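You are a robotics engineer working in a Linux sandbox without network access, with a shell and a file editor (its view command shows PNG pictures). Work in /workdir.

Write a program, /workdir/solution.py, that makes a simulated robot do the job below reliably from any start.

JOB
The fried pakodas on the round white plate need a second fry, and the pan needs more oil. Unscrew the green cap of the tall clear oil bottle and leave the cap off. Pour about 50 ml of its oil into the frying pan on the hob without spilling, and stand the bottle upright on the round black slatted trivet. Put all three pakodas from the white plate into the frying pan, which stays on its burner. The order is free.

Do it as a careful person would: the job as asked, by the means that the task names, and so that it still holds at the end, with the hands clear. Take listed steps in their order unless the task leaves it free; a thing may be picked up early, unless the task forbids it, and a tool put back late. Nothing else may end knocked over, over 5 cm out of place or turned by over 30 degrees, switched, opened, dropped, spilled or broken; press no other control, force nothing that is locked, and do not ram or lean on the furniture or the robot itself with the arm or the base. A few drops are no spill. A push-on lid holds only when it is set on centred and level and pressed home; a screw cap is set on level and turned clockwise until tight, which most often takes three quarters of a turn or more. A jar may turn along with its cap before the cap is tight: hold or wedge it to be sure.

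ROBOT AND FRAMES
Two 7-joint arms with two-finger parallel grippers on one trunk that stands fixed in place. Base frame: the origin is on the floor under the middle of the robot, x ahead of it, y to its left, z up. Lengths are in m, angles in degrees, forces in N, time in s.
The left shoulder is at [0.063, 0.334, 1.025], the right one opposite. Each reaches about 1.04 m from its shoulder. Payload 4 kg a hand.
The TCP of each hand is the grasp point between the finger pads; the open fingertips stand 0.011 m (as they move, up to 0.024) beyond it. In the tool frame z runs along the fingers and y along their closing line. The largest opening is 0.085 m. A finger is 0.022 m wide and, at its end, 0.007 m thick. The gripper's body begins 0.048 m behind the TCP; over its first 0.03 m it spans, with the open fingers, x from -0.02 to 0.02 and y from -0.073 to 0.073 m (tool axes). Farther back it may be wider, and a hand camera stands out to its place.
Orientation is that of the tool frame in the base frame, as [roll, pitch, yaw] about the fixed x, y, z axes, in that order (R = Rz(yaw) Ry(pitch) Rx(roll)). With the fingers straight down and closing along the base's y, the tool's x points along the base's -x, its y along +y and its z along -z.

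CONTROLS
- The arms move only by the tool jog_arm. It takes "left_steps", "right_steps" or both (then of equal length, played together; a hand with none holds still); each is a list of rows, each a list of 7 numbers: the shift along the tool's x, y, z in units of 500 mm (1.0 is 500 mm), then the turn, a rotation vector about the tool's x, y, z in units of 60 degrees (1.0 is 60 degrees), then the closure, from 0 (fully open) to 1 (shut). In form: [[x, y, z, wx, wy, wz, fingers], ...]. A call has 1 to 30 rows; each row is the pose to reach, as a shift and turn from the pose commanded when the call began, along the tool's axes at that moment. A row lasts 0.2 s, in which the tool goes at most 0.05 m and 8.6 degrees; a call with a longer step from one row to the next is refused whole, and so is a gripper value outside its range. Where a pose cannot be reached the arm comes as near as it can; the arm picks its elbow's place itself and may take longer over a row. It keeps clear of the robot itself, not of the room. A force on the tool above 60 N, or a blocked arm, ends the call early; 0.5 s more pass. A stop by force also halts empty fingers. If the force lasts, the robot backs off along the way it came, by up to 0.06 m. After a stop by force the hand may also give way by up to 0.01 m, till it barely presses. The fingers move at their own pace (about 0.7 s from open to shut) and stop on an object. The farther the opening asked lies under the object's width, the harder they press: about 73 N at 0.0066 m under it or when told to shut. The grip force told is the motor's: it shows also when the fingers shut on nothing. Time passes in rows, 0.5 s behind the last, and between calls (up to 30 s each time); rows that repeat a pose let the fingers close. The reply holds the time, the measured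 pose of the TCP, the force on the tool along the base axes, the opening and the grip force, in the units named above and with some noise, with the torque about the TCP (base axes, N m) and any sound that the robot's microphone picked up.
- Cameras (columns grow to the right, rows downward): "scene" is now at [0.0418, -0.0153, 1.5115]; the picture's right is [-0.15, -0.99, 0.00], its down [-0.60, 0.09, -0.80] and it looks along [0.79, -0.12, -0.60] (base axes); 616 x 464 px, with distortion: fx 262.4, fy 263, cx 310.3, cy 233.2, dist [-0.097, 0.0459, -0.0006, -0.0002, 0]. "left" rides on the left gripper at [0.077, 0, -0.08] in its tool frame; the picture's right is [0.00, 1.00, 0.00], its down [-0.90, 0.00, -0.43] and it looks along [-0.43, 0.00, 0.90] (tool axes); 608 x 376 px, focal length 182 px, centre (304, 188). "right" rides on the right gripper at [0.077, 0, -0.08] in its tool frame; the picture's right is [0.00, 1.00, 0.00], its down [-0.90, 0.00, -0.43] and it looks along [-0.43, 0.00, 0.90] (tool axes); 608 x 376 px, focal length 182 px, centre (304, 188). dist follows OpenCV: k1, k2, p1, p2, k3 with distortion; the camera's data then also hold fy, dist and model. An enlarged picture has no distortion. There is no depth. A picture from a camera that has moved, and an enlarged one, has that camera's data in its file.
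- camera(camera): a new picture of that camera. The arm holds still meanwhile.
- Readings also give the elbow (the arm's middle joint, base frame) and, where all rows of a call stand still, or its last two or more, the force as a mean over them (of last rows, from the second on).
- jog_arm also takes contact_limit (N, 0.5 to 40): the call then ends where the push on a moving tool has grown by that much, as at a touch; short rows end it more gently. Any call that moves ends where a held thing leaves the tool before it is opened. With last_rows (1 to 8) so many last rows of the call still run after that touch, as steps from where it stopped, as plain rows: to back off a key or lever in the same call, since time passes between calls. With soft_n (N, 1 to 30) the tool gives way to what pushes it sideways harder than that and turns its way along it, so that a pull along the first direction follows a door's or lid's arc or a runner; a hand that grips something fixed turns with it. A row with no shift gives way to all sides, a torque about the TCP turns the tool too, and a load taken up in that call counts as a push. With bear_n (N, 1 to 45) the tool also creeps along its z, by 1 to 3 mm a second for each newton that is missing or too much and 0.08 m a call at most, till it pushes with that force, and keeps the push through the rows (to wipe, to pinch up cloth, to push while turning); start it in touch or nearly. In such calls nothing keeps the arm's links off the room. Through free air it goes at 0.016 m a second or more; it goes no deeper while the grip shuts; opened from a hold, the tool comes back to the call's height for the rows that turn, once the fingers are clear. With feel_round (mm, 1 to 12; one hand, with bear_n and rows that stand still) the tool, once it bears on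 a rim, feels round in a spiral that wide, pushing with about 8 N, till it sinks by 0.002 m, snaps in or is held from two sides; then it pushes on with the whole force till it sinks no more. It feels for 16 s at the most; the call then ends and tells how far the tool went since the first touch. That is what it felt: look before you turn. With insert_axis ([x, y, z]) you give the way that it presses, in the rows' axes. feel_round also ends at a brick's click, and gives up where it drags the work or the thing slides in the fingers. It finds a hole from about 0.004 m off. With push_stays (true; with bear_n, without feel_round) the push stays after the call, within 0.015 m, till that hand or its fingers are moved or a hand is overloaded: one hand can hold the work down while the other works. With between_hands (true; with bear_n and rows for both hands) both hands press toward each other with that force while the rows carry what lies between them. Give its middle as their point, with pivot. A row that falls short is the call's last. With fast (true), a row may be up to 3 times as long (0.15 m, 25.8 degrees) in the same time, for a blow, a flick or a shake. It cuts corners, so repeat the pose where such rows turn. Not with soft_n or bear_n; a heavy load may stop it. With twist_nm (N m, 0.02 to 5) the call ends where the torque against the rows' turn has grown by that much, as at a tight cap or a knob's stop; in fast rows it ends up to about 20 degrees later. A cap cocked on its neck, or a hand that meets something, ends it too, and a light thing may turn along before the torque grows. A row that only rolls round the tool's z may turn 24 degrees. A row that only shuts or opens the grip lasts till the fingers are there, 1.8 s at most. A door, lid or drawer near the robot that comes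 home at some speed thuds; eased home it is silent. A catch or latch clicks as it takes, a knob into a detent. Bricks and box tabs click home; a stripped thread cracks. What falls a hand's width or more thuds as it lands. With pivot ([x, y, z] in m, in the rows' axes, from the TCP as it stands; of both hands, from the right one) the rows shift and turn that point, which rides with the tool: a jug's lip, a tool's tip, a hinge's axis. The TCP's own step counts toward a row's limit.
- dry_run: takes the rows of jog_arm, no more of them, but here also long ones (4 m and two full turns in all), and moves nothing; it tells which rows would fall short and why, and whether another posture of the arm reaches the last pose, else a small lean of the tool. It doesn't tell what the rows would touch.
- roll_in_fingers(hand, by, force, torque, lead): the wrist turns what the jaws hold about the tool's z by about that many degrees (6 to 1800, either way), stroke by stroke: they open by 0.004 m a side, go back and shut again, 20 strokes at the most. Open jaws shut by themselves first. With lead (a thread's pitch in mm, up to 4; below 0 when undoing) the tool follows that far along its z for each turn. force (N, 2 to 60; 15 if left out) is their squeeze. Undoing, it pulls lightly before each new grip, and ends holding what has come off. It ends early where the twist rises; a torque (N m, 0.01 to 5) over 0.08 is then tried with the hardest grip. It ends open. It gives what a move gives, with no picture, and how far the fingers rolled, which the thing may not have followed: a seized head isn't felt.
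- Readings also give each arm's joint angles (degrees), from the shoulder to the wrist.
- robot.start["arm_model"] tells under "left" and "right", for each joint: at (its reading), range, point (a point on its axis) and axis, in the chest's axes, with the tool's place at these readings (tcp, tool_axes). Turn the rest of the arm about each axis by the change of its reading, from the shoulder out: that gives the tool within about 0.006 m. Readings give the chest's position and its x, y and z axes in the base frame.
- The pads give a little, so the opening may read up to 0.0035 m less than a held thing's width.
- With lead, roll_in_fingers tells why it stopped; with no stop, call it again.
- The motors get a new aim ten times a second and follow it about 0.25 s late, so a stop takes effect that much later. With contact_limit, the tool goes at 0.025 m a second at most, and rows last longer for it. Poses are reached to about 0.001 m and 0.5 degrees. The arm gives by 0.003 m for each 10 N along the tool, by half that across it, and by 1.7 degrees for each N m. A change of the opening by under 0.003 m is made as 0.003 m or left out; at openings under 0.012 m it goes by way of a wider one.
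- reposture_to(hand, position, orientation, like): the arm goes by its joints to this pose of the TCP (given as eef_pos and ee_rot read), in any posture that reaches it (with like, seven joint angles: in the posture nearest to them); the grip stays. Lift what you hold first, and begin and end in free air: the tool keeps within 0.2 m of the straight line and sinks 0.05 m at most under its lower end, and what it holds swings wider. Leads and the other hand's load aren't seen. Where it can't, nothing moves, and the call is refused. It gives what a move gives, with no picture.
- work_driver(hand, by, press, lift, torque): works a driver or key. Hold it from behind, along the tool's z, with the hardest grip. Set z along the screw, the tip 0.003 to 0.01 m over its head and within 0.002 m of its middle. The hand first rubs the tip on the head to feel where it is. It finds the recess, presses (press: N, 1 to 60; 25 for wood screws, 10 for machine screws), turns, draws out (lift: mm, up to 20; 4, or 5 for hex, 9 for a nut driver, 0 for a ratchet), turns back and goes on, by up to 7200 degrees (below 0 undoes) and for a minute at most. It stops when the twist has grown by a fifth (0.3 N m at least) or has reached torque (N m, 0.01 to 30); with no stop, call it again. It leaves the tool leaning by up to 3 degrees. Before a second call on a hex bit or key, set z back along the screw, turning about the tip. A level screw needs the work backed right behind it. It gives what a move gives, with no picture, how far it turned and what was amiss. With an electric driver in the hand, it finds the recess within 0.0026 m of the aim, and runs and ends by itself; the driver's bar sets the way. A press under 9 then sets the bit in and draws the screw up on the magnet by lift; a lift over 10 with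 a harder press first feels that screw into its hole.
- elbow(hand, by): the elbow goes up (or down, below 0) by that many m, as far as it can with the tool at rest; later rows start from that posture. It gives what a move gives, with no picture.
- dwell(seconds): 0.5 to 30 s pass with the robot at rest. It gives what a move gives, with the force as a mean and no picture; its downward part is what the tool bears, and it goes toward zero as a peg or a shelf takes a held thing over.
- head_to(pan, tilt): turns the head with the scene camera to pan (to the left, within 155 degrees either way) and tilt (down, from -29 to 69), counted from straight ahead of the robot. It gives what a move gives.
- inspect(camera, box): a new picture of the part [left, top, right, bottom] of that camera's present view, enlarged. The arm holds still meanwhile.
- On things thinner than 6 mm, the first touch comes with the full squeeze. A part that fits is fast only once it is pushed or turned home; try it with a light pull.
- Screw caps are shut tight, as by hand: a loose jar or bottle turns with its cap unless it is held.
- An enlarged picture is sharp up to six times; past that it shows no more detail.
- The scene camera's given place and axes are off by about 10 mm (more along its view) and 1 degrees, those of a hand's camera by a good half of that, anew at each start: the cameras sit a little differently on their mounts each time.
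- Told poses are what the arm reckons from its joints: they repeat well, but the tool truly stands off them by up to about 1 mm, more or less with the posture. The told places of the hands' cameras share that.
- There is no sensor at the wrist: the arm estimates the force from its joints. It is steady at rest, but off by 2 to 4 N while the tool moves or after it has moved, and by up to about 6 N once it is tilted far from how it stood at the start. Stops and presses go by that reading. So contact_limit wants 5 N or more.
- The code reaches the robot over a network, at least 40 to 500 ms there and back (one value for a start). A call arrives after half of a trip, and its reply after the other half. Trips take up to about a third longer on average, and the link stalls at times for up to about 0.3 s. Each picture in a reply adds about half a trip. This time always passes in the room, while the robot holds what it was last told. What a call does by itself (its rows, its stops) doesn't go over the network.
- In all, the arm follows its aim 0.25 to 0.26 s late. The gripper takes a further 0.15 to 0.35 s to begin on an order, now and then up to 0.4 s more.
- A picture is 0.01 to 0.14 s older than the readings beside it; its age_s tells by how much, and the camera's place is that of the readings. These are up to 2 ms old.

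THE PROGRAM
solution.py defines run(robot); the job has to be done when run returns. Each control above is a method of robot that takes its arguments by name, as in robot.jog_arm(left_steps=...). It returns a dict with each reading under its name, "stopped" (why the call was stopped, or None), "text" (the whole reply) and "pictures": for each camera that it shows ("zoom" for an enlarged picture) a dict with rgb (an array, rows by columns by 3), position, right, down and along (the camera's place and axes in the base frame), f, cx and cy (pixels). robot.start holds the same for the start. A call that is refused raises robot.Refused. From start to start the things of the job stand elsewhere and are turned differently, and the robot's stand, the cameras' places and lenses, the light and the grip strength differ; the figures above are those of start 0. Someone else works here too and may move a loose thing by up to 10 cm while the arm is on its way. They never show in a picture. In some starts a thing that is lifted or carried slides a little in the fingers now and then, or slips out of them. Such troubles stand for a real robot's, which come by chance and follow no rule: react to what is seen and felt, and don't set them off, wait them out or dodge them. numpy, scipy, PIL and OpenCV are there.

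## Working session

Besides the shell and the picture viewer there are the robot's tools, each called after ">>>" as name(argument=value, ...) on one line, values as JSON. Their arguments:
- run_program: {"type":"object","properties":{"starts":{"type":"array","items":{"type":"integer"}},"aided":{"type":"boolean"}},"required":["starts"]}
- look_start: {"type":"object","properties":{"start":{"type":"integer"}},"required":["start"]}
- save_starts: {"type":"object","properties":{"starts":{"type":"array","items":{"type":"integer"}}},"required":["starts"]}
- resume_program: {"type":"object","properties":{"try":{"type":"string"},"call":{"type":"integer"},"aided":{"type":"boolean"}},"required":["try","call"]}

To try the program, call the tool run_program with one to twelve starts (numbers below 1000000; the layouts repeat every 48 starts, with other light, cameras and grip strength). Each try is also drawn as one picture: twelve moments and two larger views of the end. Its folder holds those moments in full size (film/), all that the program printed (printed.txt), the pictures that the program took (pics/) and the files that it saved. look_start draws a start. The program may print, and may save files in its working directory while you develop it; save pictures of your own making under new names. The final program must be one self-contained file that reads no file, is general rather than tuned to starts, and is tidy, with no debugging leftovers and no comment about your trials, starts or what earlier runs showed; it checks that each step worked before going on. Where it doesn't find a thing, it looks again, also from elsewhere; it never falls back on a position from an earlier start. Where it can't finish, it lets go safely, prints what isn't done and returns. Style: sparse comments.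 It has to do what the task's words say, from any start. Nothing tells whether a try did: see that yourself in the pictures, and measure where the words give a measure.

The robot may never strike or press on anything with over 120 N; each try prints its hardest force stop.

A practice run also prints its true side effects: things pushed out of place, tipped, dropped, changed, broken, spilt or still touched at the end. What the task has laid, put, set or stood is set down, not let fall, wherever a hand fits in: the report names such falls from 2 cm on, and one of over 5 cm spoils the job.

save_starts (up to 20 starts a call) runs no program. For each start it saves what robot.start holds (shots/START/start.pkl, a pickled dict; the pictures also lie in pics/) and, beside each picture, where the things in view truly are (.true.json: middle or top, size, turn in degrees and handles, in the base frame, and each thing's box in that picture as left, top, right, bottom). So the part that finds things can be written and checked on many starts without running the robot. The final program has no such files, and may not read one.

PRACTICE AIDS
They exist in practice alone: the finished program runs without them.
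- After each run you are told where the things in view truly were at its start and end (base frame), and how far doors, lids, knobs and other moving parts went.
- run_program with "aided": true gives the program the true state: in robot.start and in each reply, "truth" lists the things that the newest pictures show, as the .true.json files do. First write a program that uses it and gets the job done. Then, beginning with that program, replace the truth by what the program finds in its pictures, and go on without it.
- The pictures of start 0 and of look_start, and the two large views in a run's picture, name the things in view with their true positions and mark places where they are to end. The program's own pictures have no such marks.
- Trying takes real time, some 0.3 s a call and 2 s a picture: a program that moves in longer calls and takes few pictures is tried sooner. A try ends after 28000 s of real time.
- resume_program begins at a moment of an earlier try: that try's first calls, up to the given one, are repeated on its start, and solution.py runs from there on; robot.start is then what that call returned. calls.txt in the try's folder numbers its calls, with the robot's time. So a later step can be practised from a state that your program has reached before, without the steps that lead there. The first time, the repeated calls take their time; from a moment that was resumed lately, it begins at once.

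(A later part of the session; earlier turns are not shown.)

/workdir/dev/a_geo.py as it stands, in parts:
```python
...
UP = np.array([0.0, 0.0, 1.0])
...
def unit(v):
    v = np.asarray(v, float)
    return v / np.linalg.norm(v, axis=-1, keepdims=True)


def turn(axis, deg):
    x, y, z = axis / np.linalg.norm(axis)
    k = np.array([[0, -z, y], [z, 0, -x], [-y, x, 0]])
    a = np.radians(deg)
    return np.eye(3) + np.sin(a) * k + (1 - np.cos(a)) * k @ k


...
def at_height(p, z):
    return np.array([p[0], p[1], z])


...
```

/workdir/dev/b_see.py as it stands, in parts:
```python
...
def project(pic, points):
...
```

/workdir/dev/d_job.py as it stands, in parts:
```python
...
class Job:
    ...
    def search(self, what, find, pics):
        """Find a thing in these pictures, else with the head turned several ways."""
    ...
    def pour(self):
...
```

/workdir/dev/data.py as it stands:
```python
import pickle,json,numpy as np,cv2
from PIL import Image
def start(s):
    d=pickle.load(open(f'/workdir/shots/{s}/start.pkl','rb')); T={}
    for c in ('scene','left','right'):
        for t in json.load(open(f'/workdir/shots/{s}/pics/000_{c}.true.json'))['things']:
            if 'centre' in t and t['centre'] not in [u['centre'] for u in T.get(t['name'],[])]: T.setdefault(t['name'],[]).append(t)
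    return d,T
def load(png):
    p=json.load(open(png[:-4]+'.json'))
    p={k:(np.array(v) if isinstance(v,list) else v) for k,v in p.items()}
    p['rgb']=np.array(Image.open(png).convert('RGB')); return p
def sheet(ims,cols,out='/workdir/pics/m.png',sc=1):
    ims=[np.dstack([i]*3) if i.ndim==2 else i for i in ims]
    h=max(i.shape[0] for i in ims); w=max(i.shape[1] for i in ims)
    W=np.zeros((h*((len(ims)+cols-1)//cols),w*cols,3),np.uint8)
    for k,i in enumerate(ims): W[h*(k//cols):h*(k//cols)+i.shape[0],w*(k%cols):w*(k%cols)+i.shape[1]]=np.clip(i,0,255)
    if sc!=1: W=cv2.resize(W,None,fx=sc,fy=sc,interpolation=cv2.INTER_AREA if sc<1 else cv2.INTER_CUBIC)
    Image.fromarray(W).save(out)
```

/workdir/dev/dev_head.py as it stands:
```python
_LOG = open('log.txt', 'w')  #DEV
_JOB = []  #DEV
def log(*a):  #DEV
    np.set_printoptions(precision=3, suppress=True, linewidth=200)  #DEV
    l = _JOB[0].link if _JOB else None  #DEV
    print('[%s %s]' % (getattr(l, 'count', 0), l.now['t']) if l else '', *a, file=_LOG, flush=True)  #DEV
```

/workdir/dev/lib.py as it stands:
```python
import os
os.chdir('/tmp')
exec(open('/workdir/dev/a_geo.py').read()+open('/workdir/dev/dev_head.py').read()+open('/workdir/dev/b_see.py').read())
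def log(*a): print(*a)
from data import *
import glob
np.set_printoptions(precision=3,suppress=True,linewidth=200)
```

```bash
cd /workdir/runs; for s in 5 18 1; do echo == $s; grep -E "FIRM|grip|lump yaw|over pan|release|lost|!" 017_start$s/log.txt | cut -c1-170 | head -50; done
```

```text
== 5
[0 0.0] FIRM 5.5
[28 55.0]  lump yaw -81 width 0.0303 [0.55  0.182 0.888] err mm [0.462 2.057] true [0.55, 0.18, 0.889] -90.0 0
[33 64.7]    ! jog_arm stopped in row 8 (left hand): the force on the tool changed by as much as was asked; the commanded pose now lies on the row's line, as far along as
[35 66.8]   grip 0.0333 0.0331 0.0
[36 68.5]   grip 0.0321 0.0316 0.1
[37 70.4]   grip 0.0309 0.0307 0.1
[38 72.1]   grip 0.0297 0.0295 0.0
[39 73.7]   grip 0.0285 0.0293 1.7
[40 75.3]   grip 0.0276 0.0283 4.6
[41 76.9]   grip 0.0272 0.0268 0.1
[42 78.6]   grip 0.0260 0.0264 0.0
[43 80.1]   grip 0.0248 0.0248 1.1
[44 81.8]   grip 0.0237 0.0244 3.0
[45 83.5]   grip 0.0230 0.0236 7.5
[48 91.6]  over pan True 0.0236 6.7 [32.9, 51.6, 4.3, 49.4, -2.7, 34.1, -0.8]
[52 95.4]  release [ 0.001 -0.     0.   ] 7.0 [[0.876, 0.901], [0.876, 0.9], [0.919, 0.967]]
[63 112.0]  lump yaw -101 width 0.0337 [0.486 0.141 0.888] err mm [1.479 1.123] true [0.485, 0.14, 0.888] -90.0 0
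[68 121.5]    ! jog_arm stopped in row 7 (left hand): the force on the tool changed by as much as was asked; the commanded pose now lies on the row's line, as far along a
[70 123.7]   grip 0.0367 0.0372 0.2
[71 125.3]   grip 0.0355 0.0352 0.1
[72 127.0]   grip 0.0343 0.0343 0.1
[73 128.5]   grip 0.0331 0.0336 0.1
[74 130.2]   grip 0.0319 0.0316 0.3
[75 131.8]   grip 0.0307 0.0312 0.4
[76 133.7]   grip 0.0295 0.0295 0.2
[77 135.2]   grip 0.0283 0.0283 0.2
[78 136.6]   grip 0.0271 0.0276 3.1
[79 138.4]   grip 0.0264 0.0276 3.8
[80 139.6]   grip 0.0259 0.0268 11.5
[83 147.9]  over pan True 0.0268 11.4 [27.5, 52.1, 4.4, 48.4, -9.7, 35.1, 8.5]
[87 151.7]  release [ 0. -0.  0.] 11.3 [[0.876, 0.901], [0.917, 0.966], [0.92, 0.945]]
[98 167.9]  lump yaw -91 width 0.0318 [0.485 0.22  0.888] err mm [0.477 0.473] true [0.485, 0.22, 0.889] -90.0 0
[101 174.6]    ! jog_arm stopped in row 5 (left hand): the force on the tool changed by as much as was asked; the commanded pose now lies on the row's line, as far along 
[103 178.9]    ! jog_arm stopped in row 19 (left hand): the force on the tool changed by as much as was asked; the commanded pose now lies on the row's line, as far along
[105 181.0]   grip 0.0348 0.0352 0.2
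[106 182.6]   grip 0.0336 0.034 0.2
[107 184.2]   grip 0.0324 0.0329 0.1
[108 185.9]   grip 0.0312 0.0307 0.1
[109 187.5]   grip 0.0300 0.03 0.2
[110 189.3]   grip 0.0288 0.0288 0.0
[111 190.8]   grip 0.0276 0.0281 1.5
[112 192.5]   grip 0.0266 0.0276 2.9
[113 194.3]   grip 0.0259 0.0223 29.4
[114 194.9]    ! jog_arm stopped in row 1 (left hand): the held thing left the tool; the commanded pose is now the measured one {}
[114 194.9]  lost 0.026 0.0
[123 210.2]  lump yaw -99 width 0.0288 [0.488 0.224 0.888] err mm [0.774 1.065] true [0.487, 0.223, 0.889] -94.0 3
[128 219.6]    ! jog_arm stopped in row 5 (left hand): the force on the tool changed by as much as was asked; the commanded pose now lies on the row's line, as far along 
[130 221.7]   grip 0.0318 0.0324 0.0
[131 223.3]   grip 0.0306 0.0307 0.0
[132 225.0]   grip 0.0294 0.0288 0.0
== 18
[0 0.0] FIRM 9.0
[28 60.3]  lump yaw -81 width 0.0304 [0.551 0.182 0.888] err mm [0.559 1.6  ] true [0.55, 0.18, 0.889] -90.0 0
[35 71.9]   grip 0.0334 0.0325 0.1
[36 74.0]   grip 0.0322 0.0329 0.0
[37 76.5]   grip 0.0310 0.0312 0.1
[38 78.1]   grip 0.0298 0.0296 0.6
[39 79.8]   grip 0.0286 0.0293 2.1
[40 81.2]   grip 0.0274 0.0283 4.2
[41 83.4]    ! jog_arm stopped in row 3 (left hand): the held thing left the tool; the commanded pose is now the measured one {}
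[41 83.4]   grip 0.0263 0.0279 12.2
[44 91.3]  over pan True 0.0279 7.5 [32.7, 51.8, 3.6, 48.9, -1.8, 34.4, -1.3]
[48 95.4]  release [-0.    -0.001 -0.   ] 7.2 [[0.876, 0.901], [0.876, 0.9], [0.92, 0.968]]
[59 112.2]  lump yaw -81 width 0.0332 [0.486 0.14  0.888] err mm [1.094 0.5  ] true [0.485, 0.14, 0.888] -90.0 0
[64 121.7]    ! jog_arm stopped in row 8 (left hand): the force on the tool changed by as much as was asked; the commanded pose now lies on the row's line, as far along a
[66 123.6]   grip 0.0362 0.0359 0.1
[67 125.3]   grip 0.0350 0.0348 0.0
[68 127.0]   grip 0.0338 0.034 0.0
[69 128.6]   grip 0.0326 0.0333 0.4
[70 130.5]   grip 0.0314 0.0319 0.1
[71 132.2]   grip 0.0302 0.0279 0.9
[72 133.8]   grip 0.0290 0.0296 0.3
[73 135.6]   grip 0.0278 0.0279 1.9
[74 137.3]   grip 0.0266 0.0272 5.9
[75 139.0]   grip 0.0258 0.0272 9.3
[78 147.1]  over pan True 0.0268 9.6 [27.5, 51.8, 3.5, 49.1, -8.2, 34.6, 7.9]
[82 150.9]  release [ 0.    -0.001  0.001] 9.2 [[0.876, 0.901], [0.917, 0.965], [0.92, 0.945]]
[93 167.5]  lump yaw -91 width 0.0318 [0.485 0.219 0.888] err mm [1.029 0.409] true [0.484, 0.219, 0.889] -90.0 0
[98 177.7]    ! jog_arm stopped in row 8 (left hand): the force on the tool changed by as much as was asked; the commanded pose now lies on the row's line, as far along a
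[100 179.8]   grip 0.0348 0.0352 0.1
[101 181.4]   grip 0.0336 0.0336 0.2
[102 183.1]   grip 0.0324 0.0325 0.0
[103 184.7]   grip 0.0312 0.0319 0.1
[104 186.4]   grip 0.0300 0.0296 0.2
[105 188.0]   grip 0.0288 0.0293 0.3
[106 189.6]    ! jog_arm stopped in row 3 (left hand): the held thing left the tool; the commanded pose is now the measured one {}
[106 189.6]   grip 0.0276 0.0279 0.9
[107 191.0]   grip 0.0264 0.0272 3.9
[108 192.9]    ! jog_arm stopped in row 3 (left hand): the held thing left the tool; the commanded pose is now the measured one {}
[108 192.9]   grip 0.0252 0.0253 0.7
[109 194.5]   grip 0.0240 0.0232 0.3
[110 196.2]   grip 0.0228 0.0232 0.2
[111 197.8]   grip 0.0216 0.0224 4.0
[112 200.1]    ! jog_arm stopped in row 3 (left hand): the held thing left the tool; the commanded pose is now the measured one {}
[112 200.1]   grip 0.0204 0.0224 6.3
[121 215.3]  lump yaw -99 width 0.0274 [0.488 0.22  0.888] err mm [0.864 0.236] true [0.487, 0.22, 0.889] -98.0 4
[126 225.3]    ! jog_arm stopped in row 8 (left hand): the force on the tool changed by as much as was asked; the commanded pose now lies on the row's line, as far along 
[128 227.4]   grip 0.0304 0.03 0.0
[129 229.0]   grip 0.0292 0.0289 0.1
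[130 230.6]   grip 0.0280 0.0283 0.0
[131 232.4]   grip 0.0268 0.0272 0.2
== 1
[0 0.0] FIRM 3.5
[28 59.4]  lump yaw -80 width 0.0302 [0.55  0.23  0.888] err mm [-0.49   0.203] true [0.55, 0.23, 0.889] -90.0 0
[39 79.3]  lump yaw -81 width 0.0306 [0.519 0.23  0.888] err mm [-1.019  0.589] true [0.52, 0.229, 0.889] -90.0 0
[46 90.6]   grip 0.0336 0.0335 0.6
[47 92.7]   grip 0.0328 0.0333 0.0
[48 94.3]   grip 0.0319 0.032 0.0
[49 96.0]   grip 0.0310 0.0317 0.0
[50 97.7]   grip 0.0301 0.0299 0.2
[51 99.3]   grip 0.0292 0.0291 0.8
[52 101.0]   grip 0.0285 0.0289 2.4
[53 102.6]   grip 0.0281 0.0291 1.2
[54 104.6]   grip 0.0274 0.0289 5.1
[55 106.5]    ! jog_arm stopped in row 5 (left hand): the held thing left the tool; the commanded pose is now the measured one {}
[55 106.5]  lost 0.0281 0.2
[64 121.9]  lump yaw -81 width 0.0266 [0.519 0.229 0.888] err mm [-1.168  0.824] true [0.52, 0.228, 0.889] -90.0 1
[69 131.6]    ! jog_arm stopped in row 8 (left hand): the force on the tool changed by as much as was asked; the commanded pose now lies on the row's line, as far along a
[71 133.7]   grip 0.0296 0.0291 0.1
[72 135.3]   grip 0.0287 0.0291 0.1
[73 137.0]   grip 0.0279 0.0283 0.0
[74 138.6]   grip 0.0270 0.0273 0.0
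[75 140.3]   grip 0.0261 0.0265 0.3
[76 141.9]   grip 0.0252 0.0255 0.5
[77 143.8]   grip 0.0244 0.0252 2.4
[78 145.5]   grip 0.0240 0.0244 8.6
[81 153.6]  over pan True 0.0244 8.5 [29.6, 51.1, 2.4, 46.3, -0.1, 43.7, -2.2]
[85 157.6]  release [ 0.  0. -0.] 8.8 [[0.876, 0.901], [0.876, 0.9], [0.916, 0.963]]
[96 174.2]  lump yaw -71 width 0.0336 [0.485 0.189 0.888] err mm [-0.076 -0.731] true [0.485, 0.19, 0.888] -90.0 0
[101 182.9]    ! jog_arm stopped in row 5 (left hand): the force on the tool changed by as much as was asked; the commanded pose now lies on the row's line, as far along 
[103 185.0]   grip 0.0366 0.0364 0.1
[104 186.7]   grip 0.0358 0.0364 0.1
[105 188.3]   grip 0.0349 0.0351 0.0
[106 190.0]   grip 0.0340 0.0343 0.1
[107 191.8]   grip 0.0331 0.0333 0.1
[108 193.4]   grip 0.0322 0.0325 0.3
[109 194.8]   grip 0.0314 0.0312 0.0
[110 196.4]   grip 0.0305 0.0307 0.2
[111 197.9]    ! jog_arm stopped in row 3 (left hand): the held thing left the tool; the commanded pose is now the measured one {}
[111 197.9]   grip 0.0296 0.0289 1.6
[112 199.8]   grip 0.0290 0.0291 0.0
[113 201.5]   grip 0.0281 0.0283 3.9
[116 209.2]  over pan True 0.0283 2.7 [23.7, 50.8, 1.5, 46.4, -4.7, 43.8, 5.4]
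[120 213.2]  release [ 0. -0. -0.] 2.7 [[0.876, 0.901], [0.917, 0.96], [0.92, 0.945]]
[131 229.3]  lump yaw -89 width 0.0314 [0.484 0.269 0.888] err mm [-0.951 -1.293] true [0.485, 0.27, 0.889] -90.0 0
[136 239.3]    ! jog_arm stopped in row 8 (left hand): the force on the tool changed by as much as was asked; the commanded pose now lies on the row's line, as far along 
[138 241.2]   grip 0.0344 0.0343 0.0
[139 242.8]   grip 0.0335 0.0335 0.0
[140 244.4]   grip 0.0326 0.0328 0.0
[141 246.0]   grip 0.0317 0.0317 0.0
[142 247.6]   grip 0.0308 0.0312 1.2
[143 249.2]   grip 0.0301 0.0307 2.3
```

```bash
cd /workdir/runs; for s in 1 3 24; do echo == $s; grep -vE "sight|  grip|lump|in pan|touch" 017_start$s/log.txt | cut -c1-420 | tail -16; done; ls 017_start1; cat 017_start1/printed.txt | tail -20
```

```text
== 1
[185 312.1] true yaw [{'name': 'sunflower oil bottle', 'centre': [0.449, -0.299, 1.007], 'size': [0.08, 0.08, 0.273], 'yaw': 147.0, 'tilt': 0, 'foot_top_z': [0.87, 1.143]}] [ 0.449 -0.299  0.87 ]
[188 315.2] true yaw [{'name': 'sunflower oil bottle', 'centre': [0.449, -0.298, 1.006], 'size': [0.08, 0.08, 0.273], 'yaw': 110.0, 'tilt': 0, 'foot_top_z': [0.87, 1.143]}] [ 0.449 -0.299  0.87 ]
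[193 322.4] body 0.0749 57.9 [{'name': 'sunflower oil bottle', 'centre': [0.449, -0.299, 1.007], 'size': [0.08, 0.08, 0.273], 'yaw': 110.0, 'tilt': 0, 'foot_top_z': [0.87, 1.143]}] [-0.     0.001  0.001]
[194 350.2]    ! roll_in_fingers it has come off its thread and is still held {'fingers rolled': -380.0, 'strokes': 3}
[194 350.2] roll [ 0.001 -0.001  0.008] 0.0364 58.3 0.0749 [-14.3, 11.9, -24.6, 73.5, 5.1, 95.2, 158.7]
[195 352.2] front edge 0.36000000000000015
[195 352.2] cap spot [ 0.53 -0.46  0.87]
[196 354.7]    ! jog_arm None {'right hand out of reach, approached as far as the arm can': 'row 8 (row 8: joint 6, 7 at its end (1 is at the shoulder); short by 0.004 m and 4.0 degrees)'}
[197 355.7]    ! jog_arm None {'right hand out of reach, approached as far as the arm can': 'row 2 (row 2: joint 6, 7 at its end (1 is at the shoulder); short by 0.007 m and 5.0 degrees)'}
[198 356.6]    ! jog_arm None {'right hand out of reach, approached as far as the arm can': 'row 2 (row 2: joint 6, 7 at its end (1 is at the shoulder); short by 0.009 m and 4.0 degrees)'}
[199 359.2]    ! jog_arm stopped in row 10 (right hand): the force on the tool changed by as much as was asked; the commanded pose now lies on the row's line, as far along as  {}
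[200 360.4]    ! jog_arm stopped in row 3 (right hand): the force on the tool changed by as much as was asked; the commanded pose now lies on the row's line, as far along as t {}
[201 360.4] cap down [-0.069  0.134  0.274] 0.0364 [{'name': 'lid', 'centre': [0.46, -0.326, 1.153], 'size': [0.037, 0.037, 0.018], 'yaw': -178.0, 'tilt': 2, 'foot_top_z': [1.144, 1.163]}]
[202 361.9]    ! jog_arm None {'heard': 'thud'}
[203 362.8]    ! jog_arm None {'right hand out of reach, approached as far as the arm can': 'row 2 (row 2: joint 6, 7 at its end (1 is at the shoulder); short by 0.004 m and 3.0 degrees)'}
[209 380.7] at pan [ 0.    -0.001 -0.001] 0.0741 [{'name': 'sunflower oil bottle', 'centre': [0.853, -0.028, 1.149], 'size': [0.08, 0.08, 0.273], 'yaw': 173.0, 'tilt': 20, 'foot_top_z': [1.007, 1.292]}] [38.3, 48.4, 11.2, 78.7, -34.4, -38.3, 19.5]
== 3
[127 238.8] cap [ 0.414 -0.327  1.146] err mm [-0.802 -0.449] true [0.415, -0.327, 1.137] -111.0 0
[132 245.3]  cap [ 0.415 -0.327  1.146] err mm [-0.165 -0.381] true [0.415, -0.327, 1.137] -111.0 0
[135 251.3]  cap [ 0.414 -0.327  1.146] err mm [-0.966  0.007] true [0.415, -0.327, 1.137] -111.0 0
[138 255.3]  cap [ 0.415 -0.327  1.146] err mm [-0.459 -0.003] true [0.415, -0.327, 1.137] -111.0 0
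[142 259.0]  cap down [ 0.415 -0.327  1.146] err mm [-0.288  0.043] true [0.415, -0.327, 1.137] -111.0 0
[143 261.9]  cap grip 0.0364 81.8 -1.0
[147 274.9] true yaw [{'name': 'sunflower oil bottle', 'centre': [0.415, -0.327, 1.007], 'size': [0.08, 0.08, 0.273], 'yaw': -111.0, 'tilt': 0, 'foot_top_z': [0.87, 1.143]}] [ 0.415 -0.327  0.87 ]
[150 278.8] true yaw [{'name': 'sunflower oil bottle', 'centre': [0.415, -0.326, 1.006], 'size': [0.08, 0.08, 0.273], 'yaw': -70.0, 'tilt': 0, 'foot_top_z': [0.87, 1.143]}] [ 0.415 -0.327  0.87 ]
[155 286.9] body 0.074 77.1 [{'name': 'sunflower oil bottle', 'centre': [0.415, -0.327, 1.007], 'size': [0.08, 0.08, 0.273], 'yaw': -70.0, 'tilt': 0, 'foot_top_z': [0.87, 1.143]}] [0.    0.001 0.   ]
[156 313.2]    ! roll_in_fingers it has come off its thread and is still held {'heard': 'crack', 'fingers rolled': -290.0, 'strokes': 3}
[156 313.2] roll [ 0.001 -0.002  0.007] 0.0364 78.7 0.0672 [-12.3, 6.4, -13.9, 79.3, 1.2, 94.6, 150.6]
[157 315.3] front edge 0.36000000000000015
[157 315.3] cap spot [ 0.51 -0.48  0.87]
[161 328.2]    ! jog_arm stopped in row 11 (right hand): the force on the tool changed by as much as was asked; the commanded pose now lies on the row's line, as far along as  {}
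[162 328.2] cap down [0.    0.002 0.   ] 0.0364 [{'name': 'lid', 'centre': [0.511, -0.478, 0.879], 'size': [0.037, 0.037, 0.018], 'yaw': 50.0, 'tilt': 0, 'foot_top_z': [0.87, 0.888]}]
[170 350.3] at pan [-0.  0.  0.] 0.0672 [{'name': 'sunflower oil bottle', 'centre': [0.843, -0.024, 1.153], 'size': [0.08, 0.08, 0.273], 'yaw': -10.0, 'tilt': 0, 'foot_top_z': [1.016, 1.289]}] [37.5, 48.2, 10.1, 79.0, -34.3, -39.0, 19.9]
== 24
[188 326.1] cap [ 0.455 -0.384  1.146] err mm [-0.694  0.156] true [0.456, -0.384, 1.137] 51.0 0
[193 331.7]  cap [ 0.455 -0.384  1.146] err mm [-0.759  0.358] true [0.456, -0.384, 1.137] 51.0 0
[196 337.2]  cap [ 0.456 -0.384  1.146] err mm [0.167 0.347] true [0.456, -0.384, 1.137] 51.0 0
[199 340.6]  cap [ 0.456 -0.384  1.146] err mm [-0.377  0.144] true [0.456, -0.384, 1.137] 51.0 0
[203 343.9]  cap down [ 0.455 -0.384  1.146] err mm [-0.631 -0.144] true [0.456, -0.384, 1.137] 51.0 0
[204 346.4]  cap grip 0.0364 65.7 -1.0
[208 359.3] true yaw [{'name': 'sunflower oil bottle', 'centre': [0.456, -0.384, 1.007], 'size': [0.08, 0.08, 0.273], 'yaw': 51.0, 'tilt': 0, 'foot_top_z': [0.87, 1.143]}] [ 0.456 -0.384  0.87 ]
[211 362.2] true yaw [{'name': 'sunflower oil bottle', 'centre': [0.456, -0.384, 1.006], 'size': [0.08, 0.08, 0.273], 'yaw': 20.0, 'tilt': 0, 'foot_top_z': [0.87, 1.143]}] [ 0.456 -0.384  0.87 ]
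[216 369.8] body 0.0745 66.6 [{'name': 'sunflower oil bottle', 'centre': [0.456, -0.384, 1.007], 'size': [0.08, 0.08, 0.273], 'yaw': 20.0, 'tilt': 0, 'foot_top_z': [0.87, 1.143]}] [-0.     0.001 -0.   ]
[217 397.5]    ! roll_in_fingers it has come off its thread and is still held {'fingers rolled': -370.0, 'strokes': 3}
[217 397.5] roll [ 0.001 -0.001  0.009] 0.036 67.1 0.0738 [-23.9, 13.4, -21.5, 71.4, 4.8, 96.0, 154.9]
[218 399.5] front edge 0.4100000000000002
[218 399.5] cap spot [ 0.62 -0.46  0.87]
[222 411.4]    ! jog_arm stopped in row 10 (right hand): the force on the tool changed by as much as was asked; the commanded pose now lies on the row's line, as far along as  {}
[223 411.4] cap down [0.    0.001 0.001] 0.036 [{'name': 'lid', 'centre': [0.62, -0.46, 0.88], 'size': [0.037, 0.037, 0.018], 'yaw': -137.0, 'tilt': 0, 'foot_top_z': [0.871, 0.889]}]
[232 433.2] at pan [-0.    -0.    -0.001] 0.0735 [{'name': 'sunflower oil bottle', 'centre': [0.892, -0.024, 1.148], 'size': [0.08, 0.08, 0.273], 'yaw': 76.0, 'tilt': 1, 'foot_top_z': [1.01, 1.286]}] [37.1, 54.1, 16.3, 67.2, -34.3, -31.0, 16.3]
calls.txt
film
film.png
log.txt
pics
pour.pkl
printed.txt
solution.py
Traceback (most recent call last):
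  File "solution.py", line 1012, in run
    job.pour()
    ~~~~~~~~^^
  File "solution.py", line 940, in pour
    shot('upright')
    ~~~~^^^^^^^^^^^
  File "solution.py", line 930, in shot
    DATA.append(dict(tag=tag, t=n['t'], pic=n['pictures']['zoom'], pos=arm.pos, R=arm.axes, mount=arm.mount, truth=self.link.truth.get('sunflower oil bottle'), width=arm.width))
                                ~^^^^^
KeyError: 't'
```

View /workdir/runs/017_start1/film.png

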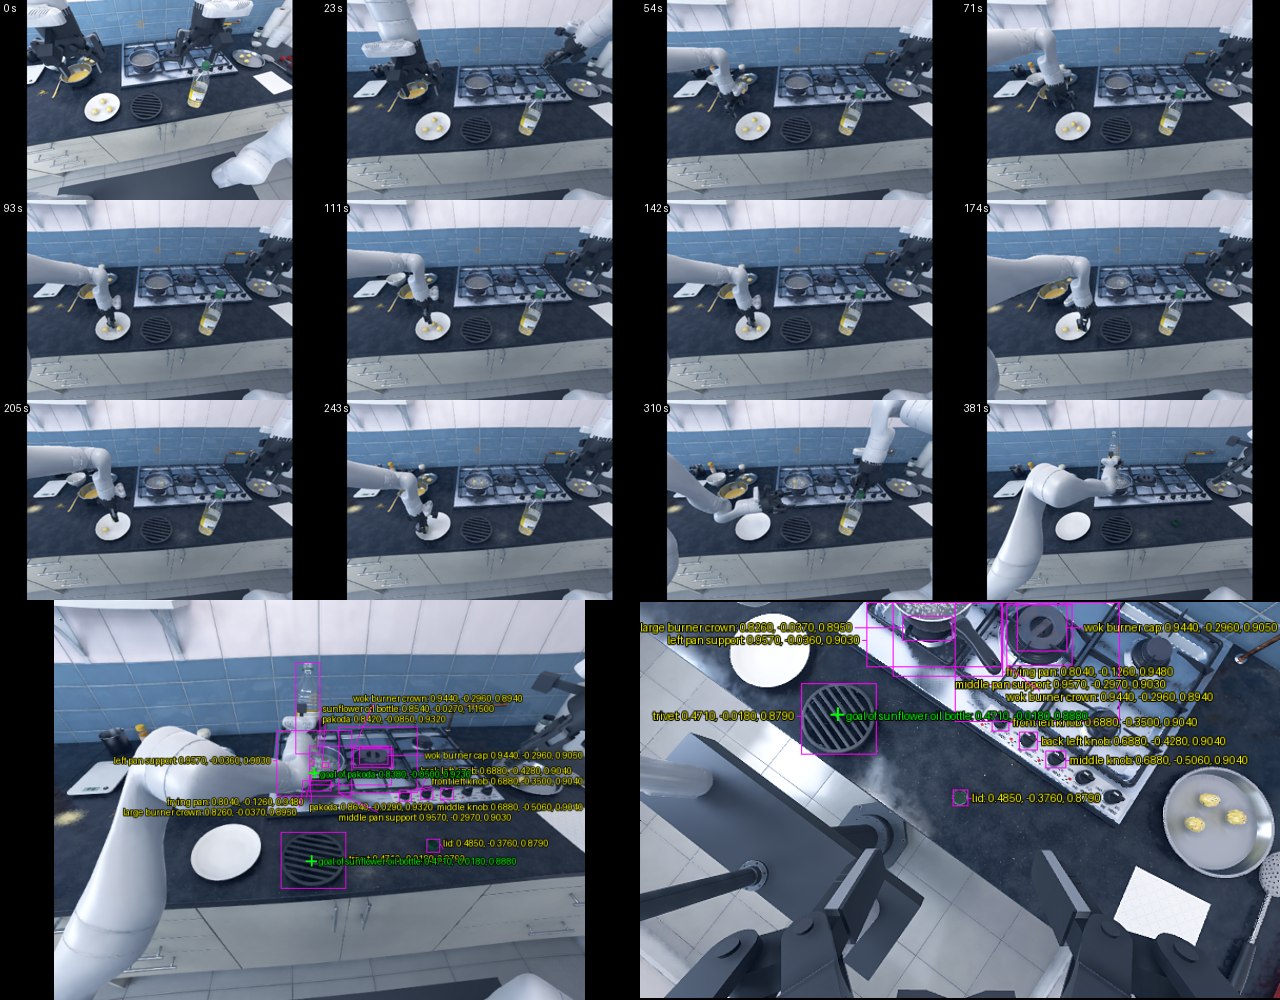

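```bash
cd /workdir/runs; tail -22 017_start1/calls.txt | cut -c1-200; ls 017_start1/pics | tail -12; grep -h "at pan" 017_start*/log.txt | cut -c1-230; grep -h " body " 017_start*/log.txt | cut -c1-40
```

```text
190 317.4 s camera
191 320.4 s jog_arm
192 322.4 s jog_arm
193 322.5 s camera
194 350.2 s roll_in_fingers
195 352.2 s jog_arm
196 354.7 s jog_arm
197 355.7 s jog_arm
198 356.6 s jog_arm
199 359.2 s jog_arm
200 360.4 s jog_arm
201 360.5 s camera
202 361.9 s jog_arm
203 362.8 s jog_arm
204 364.2 s jog_arm
205 370.2 s reposture_to
206 372.0 s jog_arm
207 374.7 s jog_arm
208 380.7 s jog_arm
209 380.8 s camera
210 380.8 s camera
211 380.9 s inspect
223_left.json
223_left.png
226_left.json
226_left.png
235_right.json
235_right.png
244_left.json
244_left.png
245_left.json
245_left.png
246_zoom.json
246_zoom.png
[209 380.7] at pan [ 0.    -0.001 -0.001] 0.0741 [{'name': 'sunflower oil bottle', 'centre': [0.853, -0.028, 1.149], 'size': [0.08, 0.08, 0.273], 'yaw': 173.0, 'tilt': 20, 'foot_top_z': [1.007, 1.292]}] [38.3, 48.4, 11.2, 78.7, -3
[319 549.3] at pan [ 0.  0. -0.] 0.0745 [{'name': 'sunflower oil bottle', 'centre': [0.845, -0.073, 1.152], 'size': [0.08, 0.08, 0.273], 'yaw': 170.0, 'tilt': 0, 'foot_top_z': [1.016, 1.289]}] [47.4, 52.6, 22.8, 72.2, -43.5, -32.7
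[198 415.1] at pan [ 0.001 -0.001 -0.   ] 0.0699 [{'name': 'sunflower oil bottle', 'centre': [0.844, 0.024, 1.152], 'size': [0.08, 0.08, 0.273], 'yaw': -11.0, 'tilt': 0, 'foot_top_z': [1.015, 1.289]}] [34.3, 45.7, 11.5, 85.0, -24.
[232 433.2] at pan [-0.    -0.    -0.001] 0.0735 [{'name': 'sunflower oil bottle', 'centre': [0.892, -0.024, 1.148], 'size': [0.08, 0.08, 0.273], 'yaw': 76.0, 'tilt': 1, 'foot_top_z': [1.01, 1.286]}] [37.1, 54.1, 16.3, 67.2, -34.3
[203 410.5] at pan [-0.    -0.001 -0.001] 0.0731 [{'name': 'sunflower oil bottle', 'centre': [0.901, -0.028, 1.151], 'size': [0.08, 0.08, 0.273], 'yaw': 80.0, 'tilt': 0, 'foot_top_z': [1.014, 1.287]}] [38.2, 55.0, 19.3, 65.6, -35.
[170 350.3] at pan [-0.  0.  0.] 0.0672 [{'name': 'sunflower oil bottle', 'centre': [0.843, -0.024, 1.153], 'size': [0.08, 0.08, 0.273], 'yaw': -10.0, 'tilt': 0, 'foot_top_z': [1.016, 1.289]}] [37.5, 48.2, 10.1, 79.0, -34.3, -39.0
[179 363.8] at pan [-0.     0.001 -0.   ] 0.0721 [{'name': 'sunflower oil bottle', 'centre': [0.844, 0.025, 1.152], 'size': [0.08, 0.08, 0.273], 'yaw': 80.0, 'tilt': 0, 'foot_top_z': [1.015, 1.288]}] [34.1, 45.9, 11.5, 84.7, -25.0
[195 376.2] at pan [-0.     0.     0.001] 0.0712 [{'name': 'sunflower oil bottle', 'centre': [0.897, 0.023, 1.154], 'size': [0.08, 0.08, 0.273], 'yaw': 170.0, 'tilt': 0, 'foot_top_z': [1.017, 1.291]}] [32.8, 51.1, 14.6, 73.2, -24.
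[169 361.4] at pan [-0.001  0.    -0.001] 0.0708 [{'name': 'sunflower oil bottle', 'centre': [0.844, 0.025, 1.152], 'size': [0.08, 0.08, 0.273], 'yaw': -10.0, 'tilt': 0, 'foot_top_z': [1.015, 1.289]}] [31.4, 45.7, 6.7, 84.8, -25.7
[225 391.9] at pan [-0.    -0.001 -0.   ] 0.0744 [{'name': 'sunflower oil bottle', 'centre': [0.844, -0.076, 1.149], 'size': [0.08, 0.08, 0.273], 'yaw': 80.0, 'tilt': 0, 'foot_top_z': [1.012, 1.286]}] [46.2, 52.6, 20.4, 71.3, -44.
[174 374.4] at pan [ 0. -0.  0.] 0.0706 [{'name': 'sunflower oil bottle', 'centre': [0.849, 0.025, 1.151], 'size': [0.08, 0.08, 0.273], 'yaw': -101.0, 'tilt': 0, 'foot_top_z': [1.014, 1.288]}] [33.7, 46.0, 10.9, 84.4, -24.9, -40.7
[193 322.4] body 0.0749 57.9 [{'name': '
[302 488.8] body 0.0745 62.9 [{'name': '
[182 353.0] body 0.0739 72.6 [{'name': '
[216 369.8] body 0.0745 66.6 [{'name': '
[187 348.5] body 0.0741 80.7 [{'name': '
[155 286.9] body 0.074 77.1 [{'name': 's
[199 369.5] body 0.0745 68.4 [{'name': '
[163 303.4] body 0.0745 65.1 [{'name': '
[179 316.0] body 0.0744 67.1 [{'name': '
[152 294.2] body 0.0744 70.1 [{'name': '
[209 333.6] body 0.0744 61.5 [{'name': '
[159 308.6] body 0.0745 63.0 [{'name': '
```

```bash
cd /workdir/runs; cat > /workdir/dev/t7.py <<'E'
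from lib import *
ims=[]
for s in (1,3,24,45):
    D=pickle.load(open(f'/workdir/runs/017_start{s}/pour.pkl','rb'))
    ims+= [D[0]['pic']['rgb']]
    f=sorted(glob.glob(f'/workdir/runs/017_start{s}/pics/*_left.png'))
    ims+=[load(f[-1])['rgb']]
    print(s,[d['tag'] for d in D],[d['truth']['yaw'] for d in D if 'truth' in d])
sheet(ims,2)
E
cd /workdir/dev; python3 t7.py
```

```text
1 ['label', 'label'] [147.0, 110.0]
3 ['label', 'label'] [-111.0, -70.0]
24 ['label', 'label'] [51.0, 20.0]
45 ['label', 'label'] [115.0, 110.0]
```

View /workdir/pics/m.png

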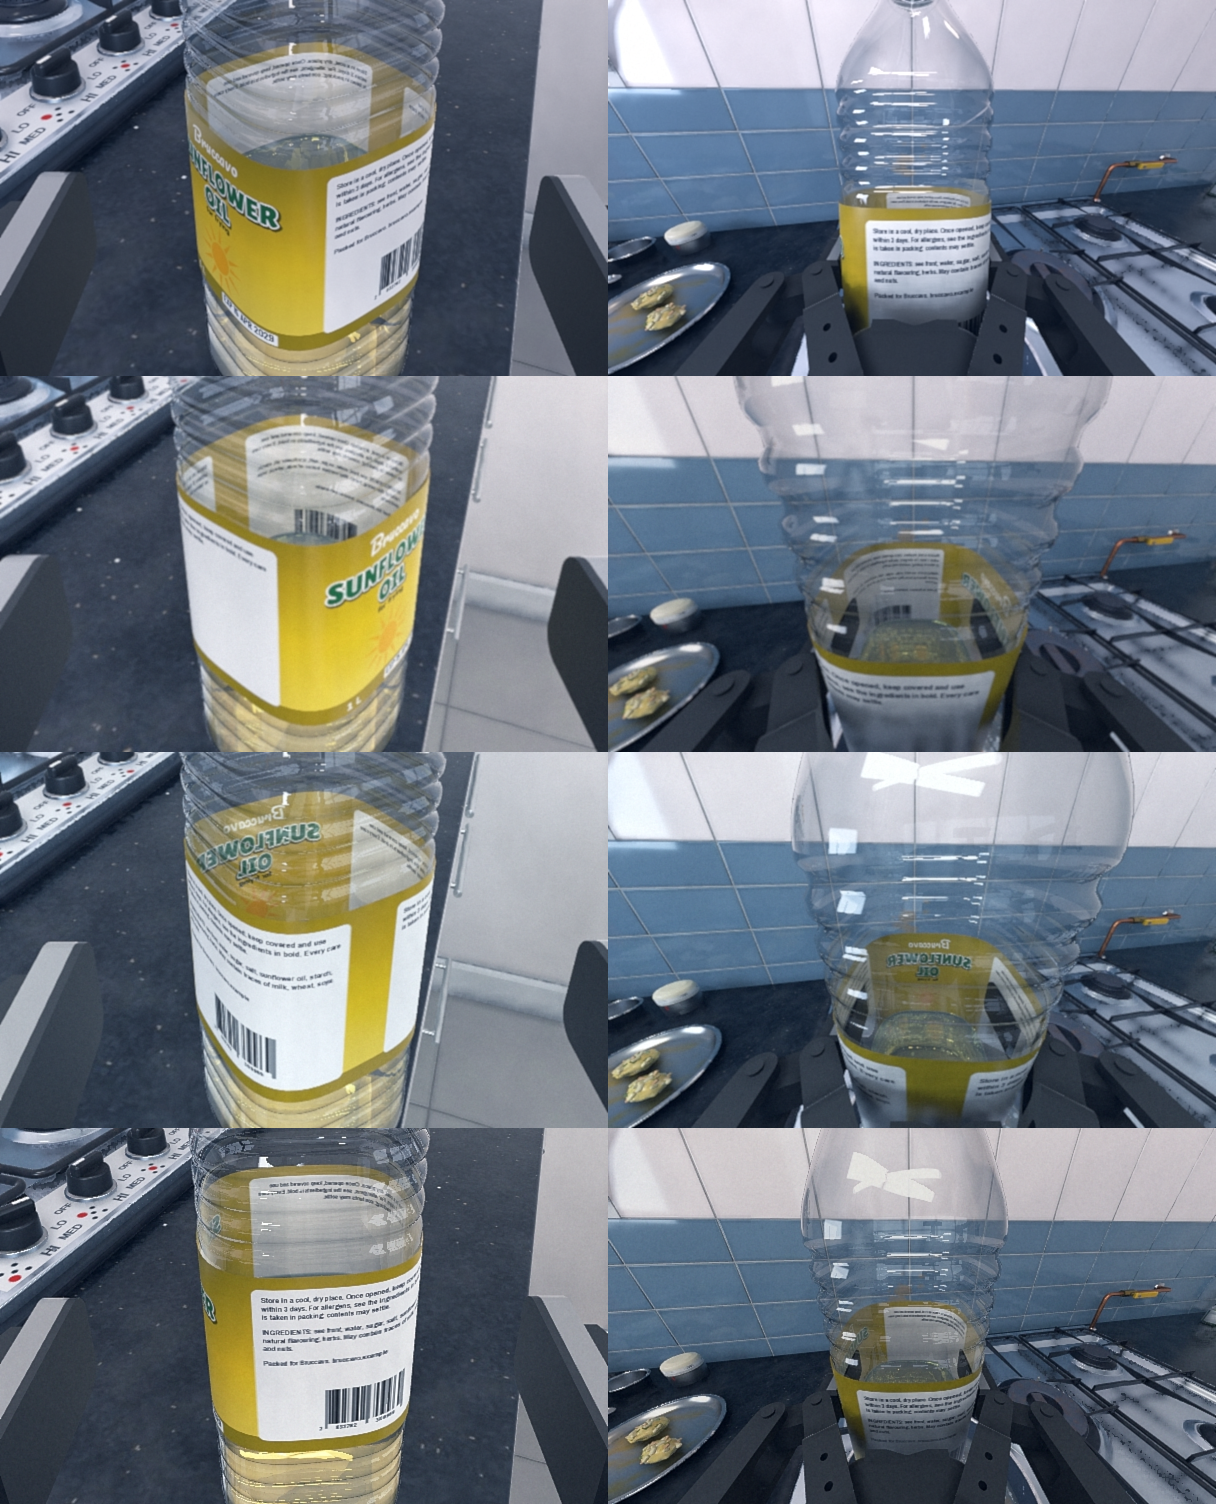

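```bash
cd /workdir/runs; for s in 24 33 2 26 45 3 8 40 47; do echo == $s; grep -E "FIRM|  grip|lump yaw|over pan|lost|left the" 017_start$s/log.txt | awk '{ if ($3=="grip") { if ($6>0.9 || last>0.9) printf "%s>%s/%s ", substr($4,4), substr($5,4), $6; last=$6 } else if ($3=="lump") {printf "\n w%s: ", $7; last=0} else if ($3=="over") printf "| over %s %s", $6,$7; else if ($3=="lost") printf " LOST %s %s",$4,$5; else if ($3=="!") printf "[stop r%s] ", $8; else printf "%s %s", $3,$4 } END {print ""}'; done; cat 017_start1/calls.txt | sed -n 50,57p
```

```text
== 24
FIRM 3.5
 w0.0307: 285>241/24.8 [stop r2]  LOST 0.0287 0.0
 w0.0275: 253>255/1.4 247>255/3.0 243>252/4.7 | over 0.0252 4.2
 w0.0340: 283>28/1.7 277>276/3.4 273>273/3.9 | over 0.0273 4.3
 w0.0320: 274>276/1.8 [stop r3] 269>273/0.5 235>241/1.3 228>234/3.7 [stop r5] | over 0.0224 0.0
 w0.0291: 236>234/5.2 | over 0.0234 4.7
== 33
FIRM 3.5
 w0.0315: 285>292/1.2 278>281/8.8 | over 0.0281 7.7
 w0.0352: 287>232/23.5 [stop r1]  LOST 0.0289 0.1
 w0.0328: 
 w0.0328: 252>243/2.5 248>243/4.2 | over 0.0243 3.8
 w0.0323: 266>273/5.5 | over 0.0273 5.4
== 2
FIRM 4.5
 w0.0338: [stop r3] 283>36/1.7 275>275/3.3 271>273/4.2 267>273/6.0 | over 0.0273 5.5
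 w0.0309: 285>287/10.3 | over 0.0287 10.3
 w0.0317: 264>255/6.6 | over 0.0255 6.8
== 26
FIRM 9.0
 w0.0282: 
 w0.0285: 279>292/2.1 267>279/6.0 [stop r2] 259>279/6.2 251>275/11.3 | over 0.0275 12.0
 w0.0308: 278>279/1.6 266>275/1.6 254>269/10.2 | over 0.0269 10.6
 w0.0299: 269>272/4.2 258>265/13.0 | over 0.0265 12.7
== 45
FIRM 4.5
 w0.0307: 283>288/2.8 277>288/3.8 273>283/4.7 | over 0.0283 4.8
 w0.0338: 272>268/9.7 | over 0.0268 9.3
 w0.0317: 272>276/1.2 264>271/3.8 260>271/4.8 | over 0.0271 5.2
== 3
FIRM 4.5
 w0.0302: 278>288/3.9 274>284/5.1 | over 0.0284 5.3
 w0.0338: 271>276/2.5 265>272/4.4 261>272/5.4 | over 0.0272 4.8
 w0.0314: 291>276/1.8 283>284/0.1 272>276/1.4 264>272/3.0 259>272/4.5 | over 0.0272 4.3
== 8
FIRM 4.5
 w0.0301: 288>292/1.6 280>288/3.0 275>284/4.5 | over 0.0284 3.5
 w0.0334: 279>274/3.4 275>274/4.8 | over 0.0274 4.5
 w0.0312: 267>266/6.2 | over 0.0266 6.3
== 40
FIRM 9.0
 w0.0292: 286>292/1.4 274>284/3.4 [stop r2] 262>281/7.2 [stop r2] 256>281/4.4 245>275/18.1 | over 0.0275 18.0
 w0.0330: 
 w0.0328: 274>272/6.8 268>272/6.6 261>269/10.3 | over 0.0269 10.2
 w0.0302: 272>275/2.2 260>272/3.3 [stop r2] 248>269/9.6 | over 0.0269 7.6
== 47
FIRM 4.5
 w0.0294: 294>304/1.0 285>288/1.8 278>288/3.9 274>284/5.3 | over 0.0284 4.5
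 w0.0330: [stop r3] 275>276/2.3 269>272/3.6 265>272/5.2 | over 0.0272 5.5
 w0.0307: 263>272/4.8 | over 0.0272 4.1
50 97.7 s jog_arm
51 99.3 s jog_arm
52 101.0 s jog_arm
53 102.6 s jog_arm
54 104.6 s jog_arm
55 106.5 s jog_arm
56 107.9 s jog_arm
57 108.8 s jog_arm
```

```bash
cd /workdir/runs; for s in 1 2 3 5 8 18 24 26 33 40 45 47; do echo -n "$s: "; grep -E "\] (body|roll|at pan) " 017_start$s/log.txt | python3 -c "
import sys,re
for l in sys.stdin:
    if ' body ' in l: print('body',l.split()[3:5],re.search(r'yaw.: (\S+)',l)[1],end=' ')
    if ' roll ' in l: print('roll',l.split(']')[2].split()[:3],l.split('[')[-1].split(',')[-1].strip(),end=' ')
    if 'at pan' in l: print('pan',l.split(']')[2].split()[0],end=' ')
print()"; grep -h "fingers rolled" 017_start$s/log.txt | cut -c55-; done; sed -n 1,5p 017_start3/calls.txt; grep -h "roll_in" -A2 -B2 017_start3/calls.txt
```

```text
1: body ['0.0749', '57.9'] 110.0, roll ['0.0364', '58.3', '0.0749'] 158.7] pan 0.0741 
hread and is still held {'fingers rolled': -380.0, 'strokes': 3}
2: body ['0.0739', '72.6'] -70.0, roll ['0.0365', '78.3', '0.0699'] 175.5] pan 0.0699 
hread and is still held {'fingers rolled': -390.0, 'strokes': 3}
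3: body ['0.074', '77.1'] -70.0, roll ['0.0364', '78.7', '0.0672'] 150.6] pan 0.0672 
hread and is still held {'heard': 'crack', 'fingers rolled': -290.0, 'strokes': 3}
5: body ['0.0744', '61.5'] 20.0, roll ['0.0364', '65.7', '0.0744'] 161.6] pan 0.0744 
hread and is still held {'fingers rolled': -360.0, 'strokes': 3}
8: body ['0.0745', '63.0'] -170.0, roll ['0.036', '68.8', '0.0731'] 158.4] pan 0.0706 
hread and is still held {'fingers rolled': -330.0, 'strokes': 3}
18: body ['0.0745', '62.9'] 110.0, roll ['0.0359', '68.4', '0.0745'] 159.7] pan 0.0745 
hread and is still held {'fingers rolled': -390.0, 'strokes': 3}
24: body ['0.0745', '66.6'] 20.0, roll ['0.036', '67.1', '0.0738'] 154.9] pan 0.0735 
hread and is still held {'fingers rolled': -370.0, 'strokes': 3}
26: body ['0.0741', '80.7'] 20.0, roll ['0.0364', '81.8', '0.0731'] 160.7] pan 0.0731 
hread and is still held {'fingers rolled': -370.0, 'strokes': 3}
33: body ['0.0745', '68.4'] 100.0, roll ['0.0365', '74.5', '0.074'] 153.7] 
hread and is still held {'fingers rolled': -290.0, 'strokes': 3}
40: body ['0.0745', '65.1'] 20.0, roll ['0.036', '68.8', '0.0721'] 158.2] pan 0.0721 
hread and is still held {'fingers rolled': -390.0, 'strokes': 3}
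45: body ['0.0744', '67.1'] 110.0, roll ['0.036', '68.5', '0.0712'] 175.6] pan 0.0712 
hread and is still held {'fingers rolled': -380.0, 'strokes': 3}
47: body ['0.0744', '70.1'] -70.0, roll ['0.036', '72.2', '0.0708'] 153.7] pan 0.0708 
hread and is still held {'fingers rolled': -320.0, 'strokes': 3}
1 1.2 s head_to
2 3.9 s reposture_to
3 4.1 s camera
4 8.4 s reposture_to
5 8.6 s camera
154 286.9 s jog_arm
155 287.1 s camera
156 313.2 s roll_in_fingers
157 315.3 s jog_arm
158 320.8 s jog_arm
```

```bash
cd /workdir/dev; cat > t8.py <<'E'
from lib import *
from scipy.optimize import minimize
D=[]
for s in (1,2,3,5,8,18,24,26,33,40,45,47):
    for d in pickle.load(open(f'/workdir/runs/017_start{s}/pour.pkl','rb')):
        if d['tag']=='label': d['s']=s; D.append(d)
def section(half,n,m=120):
    a=np.radians(np.arange(m)*360/m+1.5); c,s=np.cos(a),np.sin(a)
    r=half/(abs(c)**n+abs(s)**n)**(1/n)
    return np.c_[r*c,r*s,0*a]
def feat(pic):
    rgb=cv2.GaussianBlur(pic['rgb'].astype(np.float32),(0,0),1.0)
    return np.minimum(rgb[...,0],rgb[...,1])-rgb[...,2]
def samp(F,pic,P):
    uv=(project(pic,P)-0.5).astype(np.float32).reshape(-1,P.shape[-2],2)
    return cv2.remap(F,uv[...,0],uv[...,1],cv2.INTER_LINEAR,borderMode=cv2.BORDER_REPLICATE).reshape(P.shape[:-1])
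def score(d,foot,yaw,half,n,zt,zb,e=0.001):
    S=section(half,n)@turn(UP,yaw).T; P=foot+S
    near=unit(S)@unit(at_height(d['pic']['position']-foot,0))>0.35
    F=d['F']; g=lambda z,sg:np.tanh((samp(F,d['pic'],P+(z-sg*e)*UP)-samp(F,d['pic'],P+(z+sg*e)*UP))/30)
    return g(zt,1).sum()+g(zb,-1)[near].sum()
if __name__=='__main__':
  ims=[]
  for d in D:
    d['F']=feat(d['pic']); foot=at_height(d['truth']['centre'],0.87); y=d['truth']['yaw']
    best=max(((score(d,foot,y,0.0395,3.5,zt,zb),zt,zb) for zt in np.arange(0.12,0.145,0.001) for zb in np.arange(0.04,0.065,0.001)))
    f=lambda x:-score(d,foot+[x[0]/1e3,x[1]/1e3,0],y,x[2]/1e3,x[3]/3,x[4]/1e3,x[5]/1e3)
    x=np.array([0,0,39.5,10.5,best[1]*1e3,best[2]*1e3])
    for _ in range(2): r=minimize(f,x,method='Nelder-Mead',options=dict(initial_simplex=np.vstack([x,x+np.eye(6)*1.5]))); x=r.x
    print(d['s'],y,round(-r.fun),x/[1,1,1,3,1,1],round(d['pic']['f']))
    im=d['pic']['rgb'].copy()
    for z in x[4:]:
        for u,v in project(d['pic'],foot+[x[0]/1e3,x[1]/1e3,z/1e3]+section(x[2]/1e3,x[3]/3)@turn(UP,y).T): cv2.circle(im,(int(u),int(v)),1,(255,0,0),-1)
    ims.append(im[:,150:460])
  sheet(ims[:12],4)
E
python3 t8.py
```

```text
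1 147.0 106 [ -0.231  -1.045  40.708   3.201 133.042  53.445] 645
1 110.0 113 [ -0.568  -0.189  40.717   3.14  133.746  55.039] 645
2 -56.0 120 [  0.02   -0.407  40.938   3.116 133.303  53.975] 620
2 -70.0 120 [ -1.001   0.029  40.696   3.199 133.679  54.604] 624
3 -111.0 125 [  0.819  -0.279  40.743   3.077 134.409  55.948] 581
3 -70.0 107 [  0.387   0.338  40.447   3.226 134.706  57.102] 581
5 31.0 110 [ -0.057   0.082  40.183   3.256 135.408  56.484] 620
5 20.0 109 [ -0.047   0.644  40.402   3.143 135.949  57.96 ] 620
8 180.0 108 [  0.336   0.633  40.292   3.147 136.826  66.193] 649
8 -171.0 104 [ -0.184   0.12   40.329   3.15  136.66   65.705] 653
18 154.0 106 [  0.113  -0.235  40.75    3.717 132.398  54.384] 644
18 110.0 110 [  0.478   0.366  41.053   3.063 133.002  53.15 ] 644
24 51.0 127 [  1.969  -2.291  41.465   3.159 133.168  53.641] 603
24 20.0 109 [  1.548   0.262  41.033   3.172 134.337  55.758] 606
26 41.0 96 [  2.118   0.763  39.11    3.187 142.954  41.876] 615
26 20.0 94 [  2.449   0.549  39.262   3.008 142.92   62.003] 615
33 57.0 112 [ -1.095  -0.234  41.456   3.065 131.769  51.564] 593
33 100.0 100 [ -1.107  -0.562  41.419   3.244 131.535  51.443] 593
40 63.0 133 [ -0.619   0.47   39.522   3.114 138.531  61.555] 581
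40 20.0 119 [ -0.424   0.511  39.78    3.171 138.174  61.431] 583
45 115.0 103 [ -1.07    0.229  39.552   3.231 139.176  62.506] 638
45 110.0 107 [ -0.784   0.07   39.869   3.201 138.656  61.935] 638
47 -88.0 125 [ -0.514   0.317  39.757   3.315 138.072  59.697] 613
47 -70.0 115 [ -0.566   0.534  40.023   3.182 137.956  60.128] 613
```

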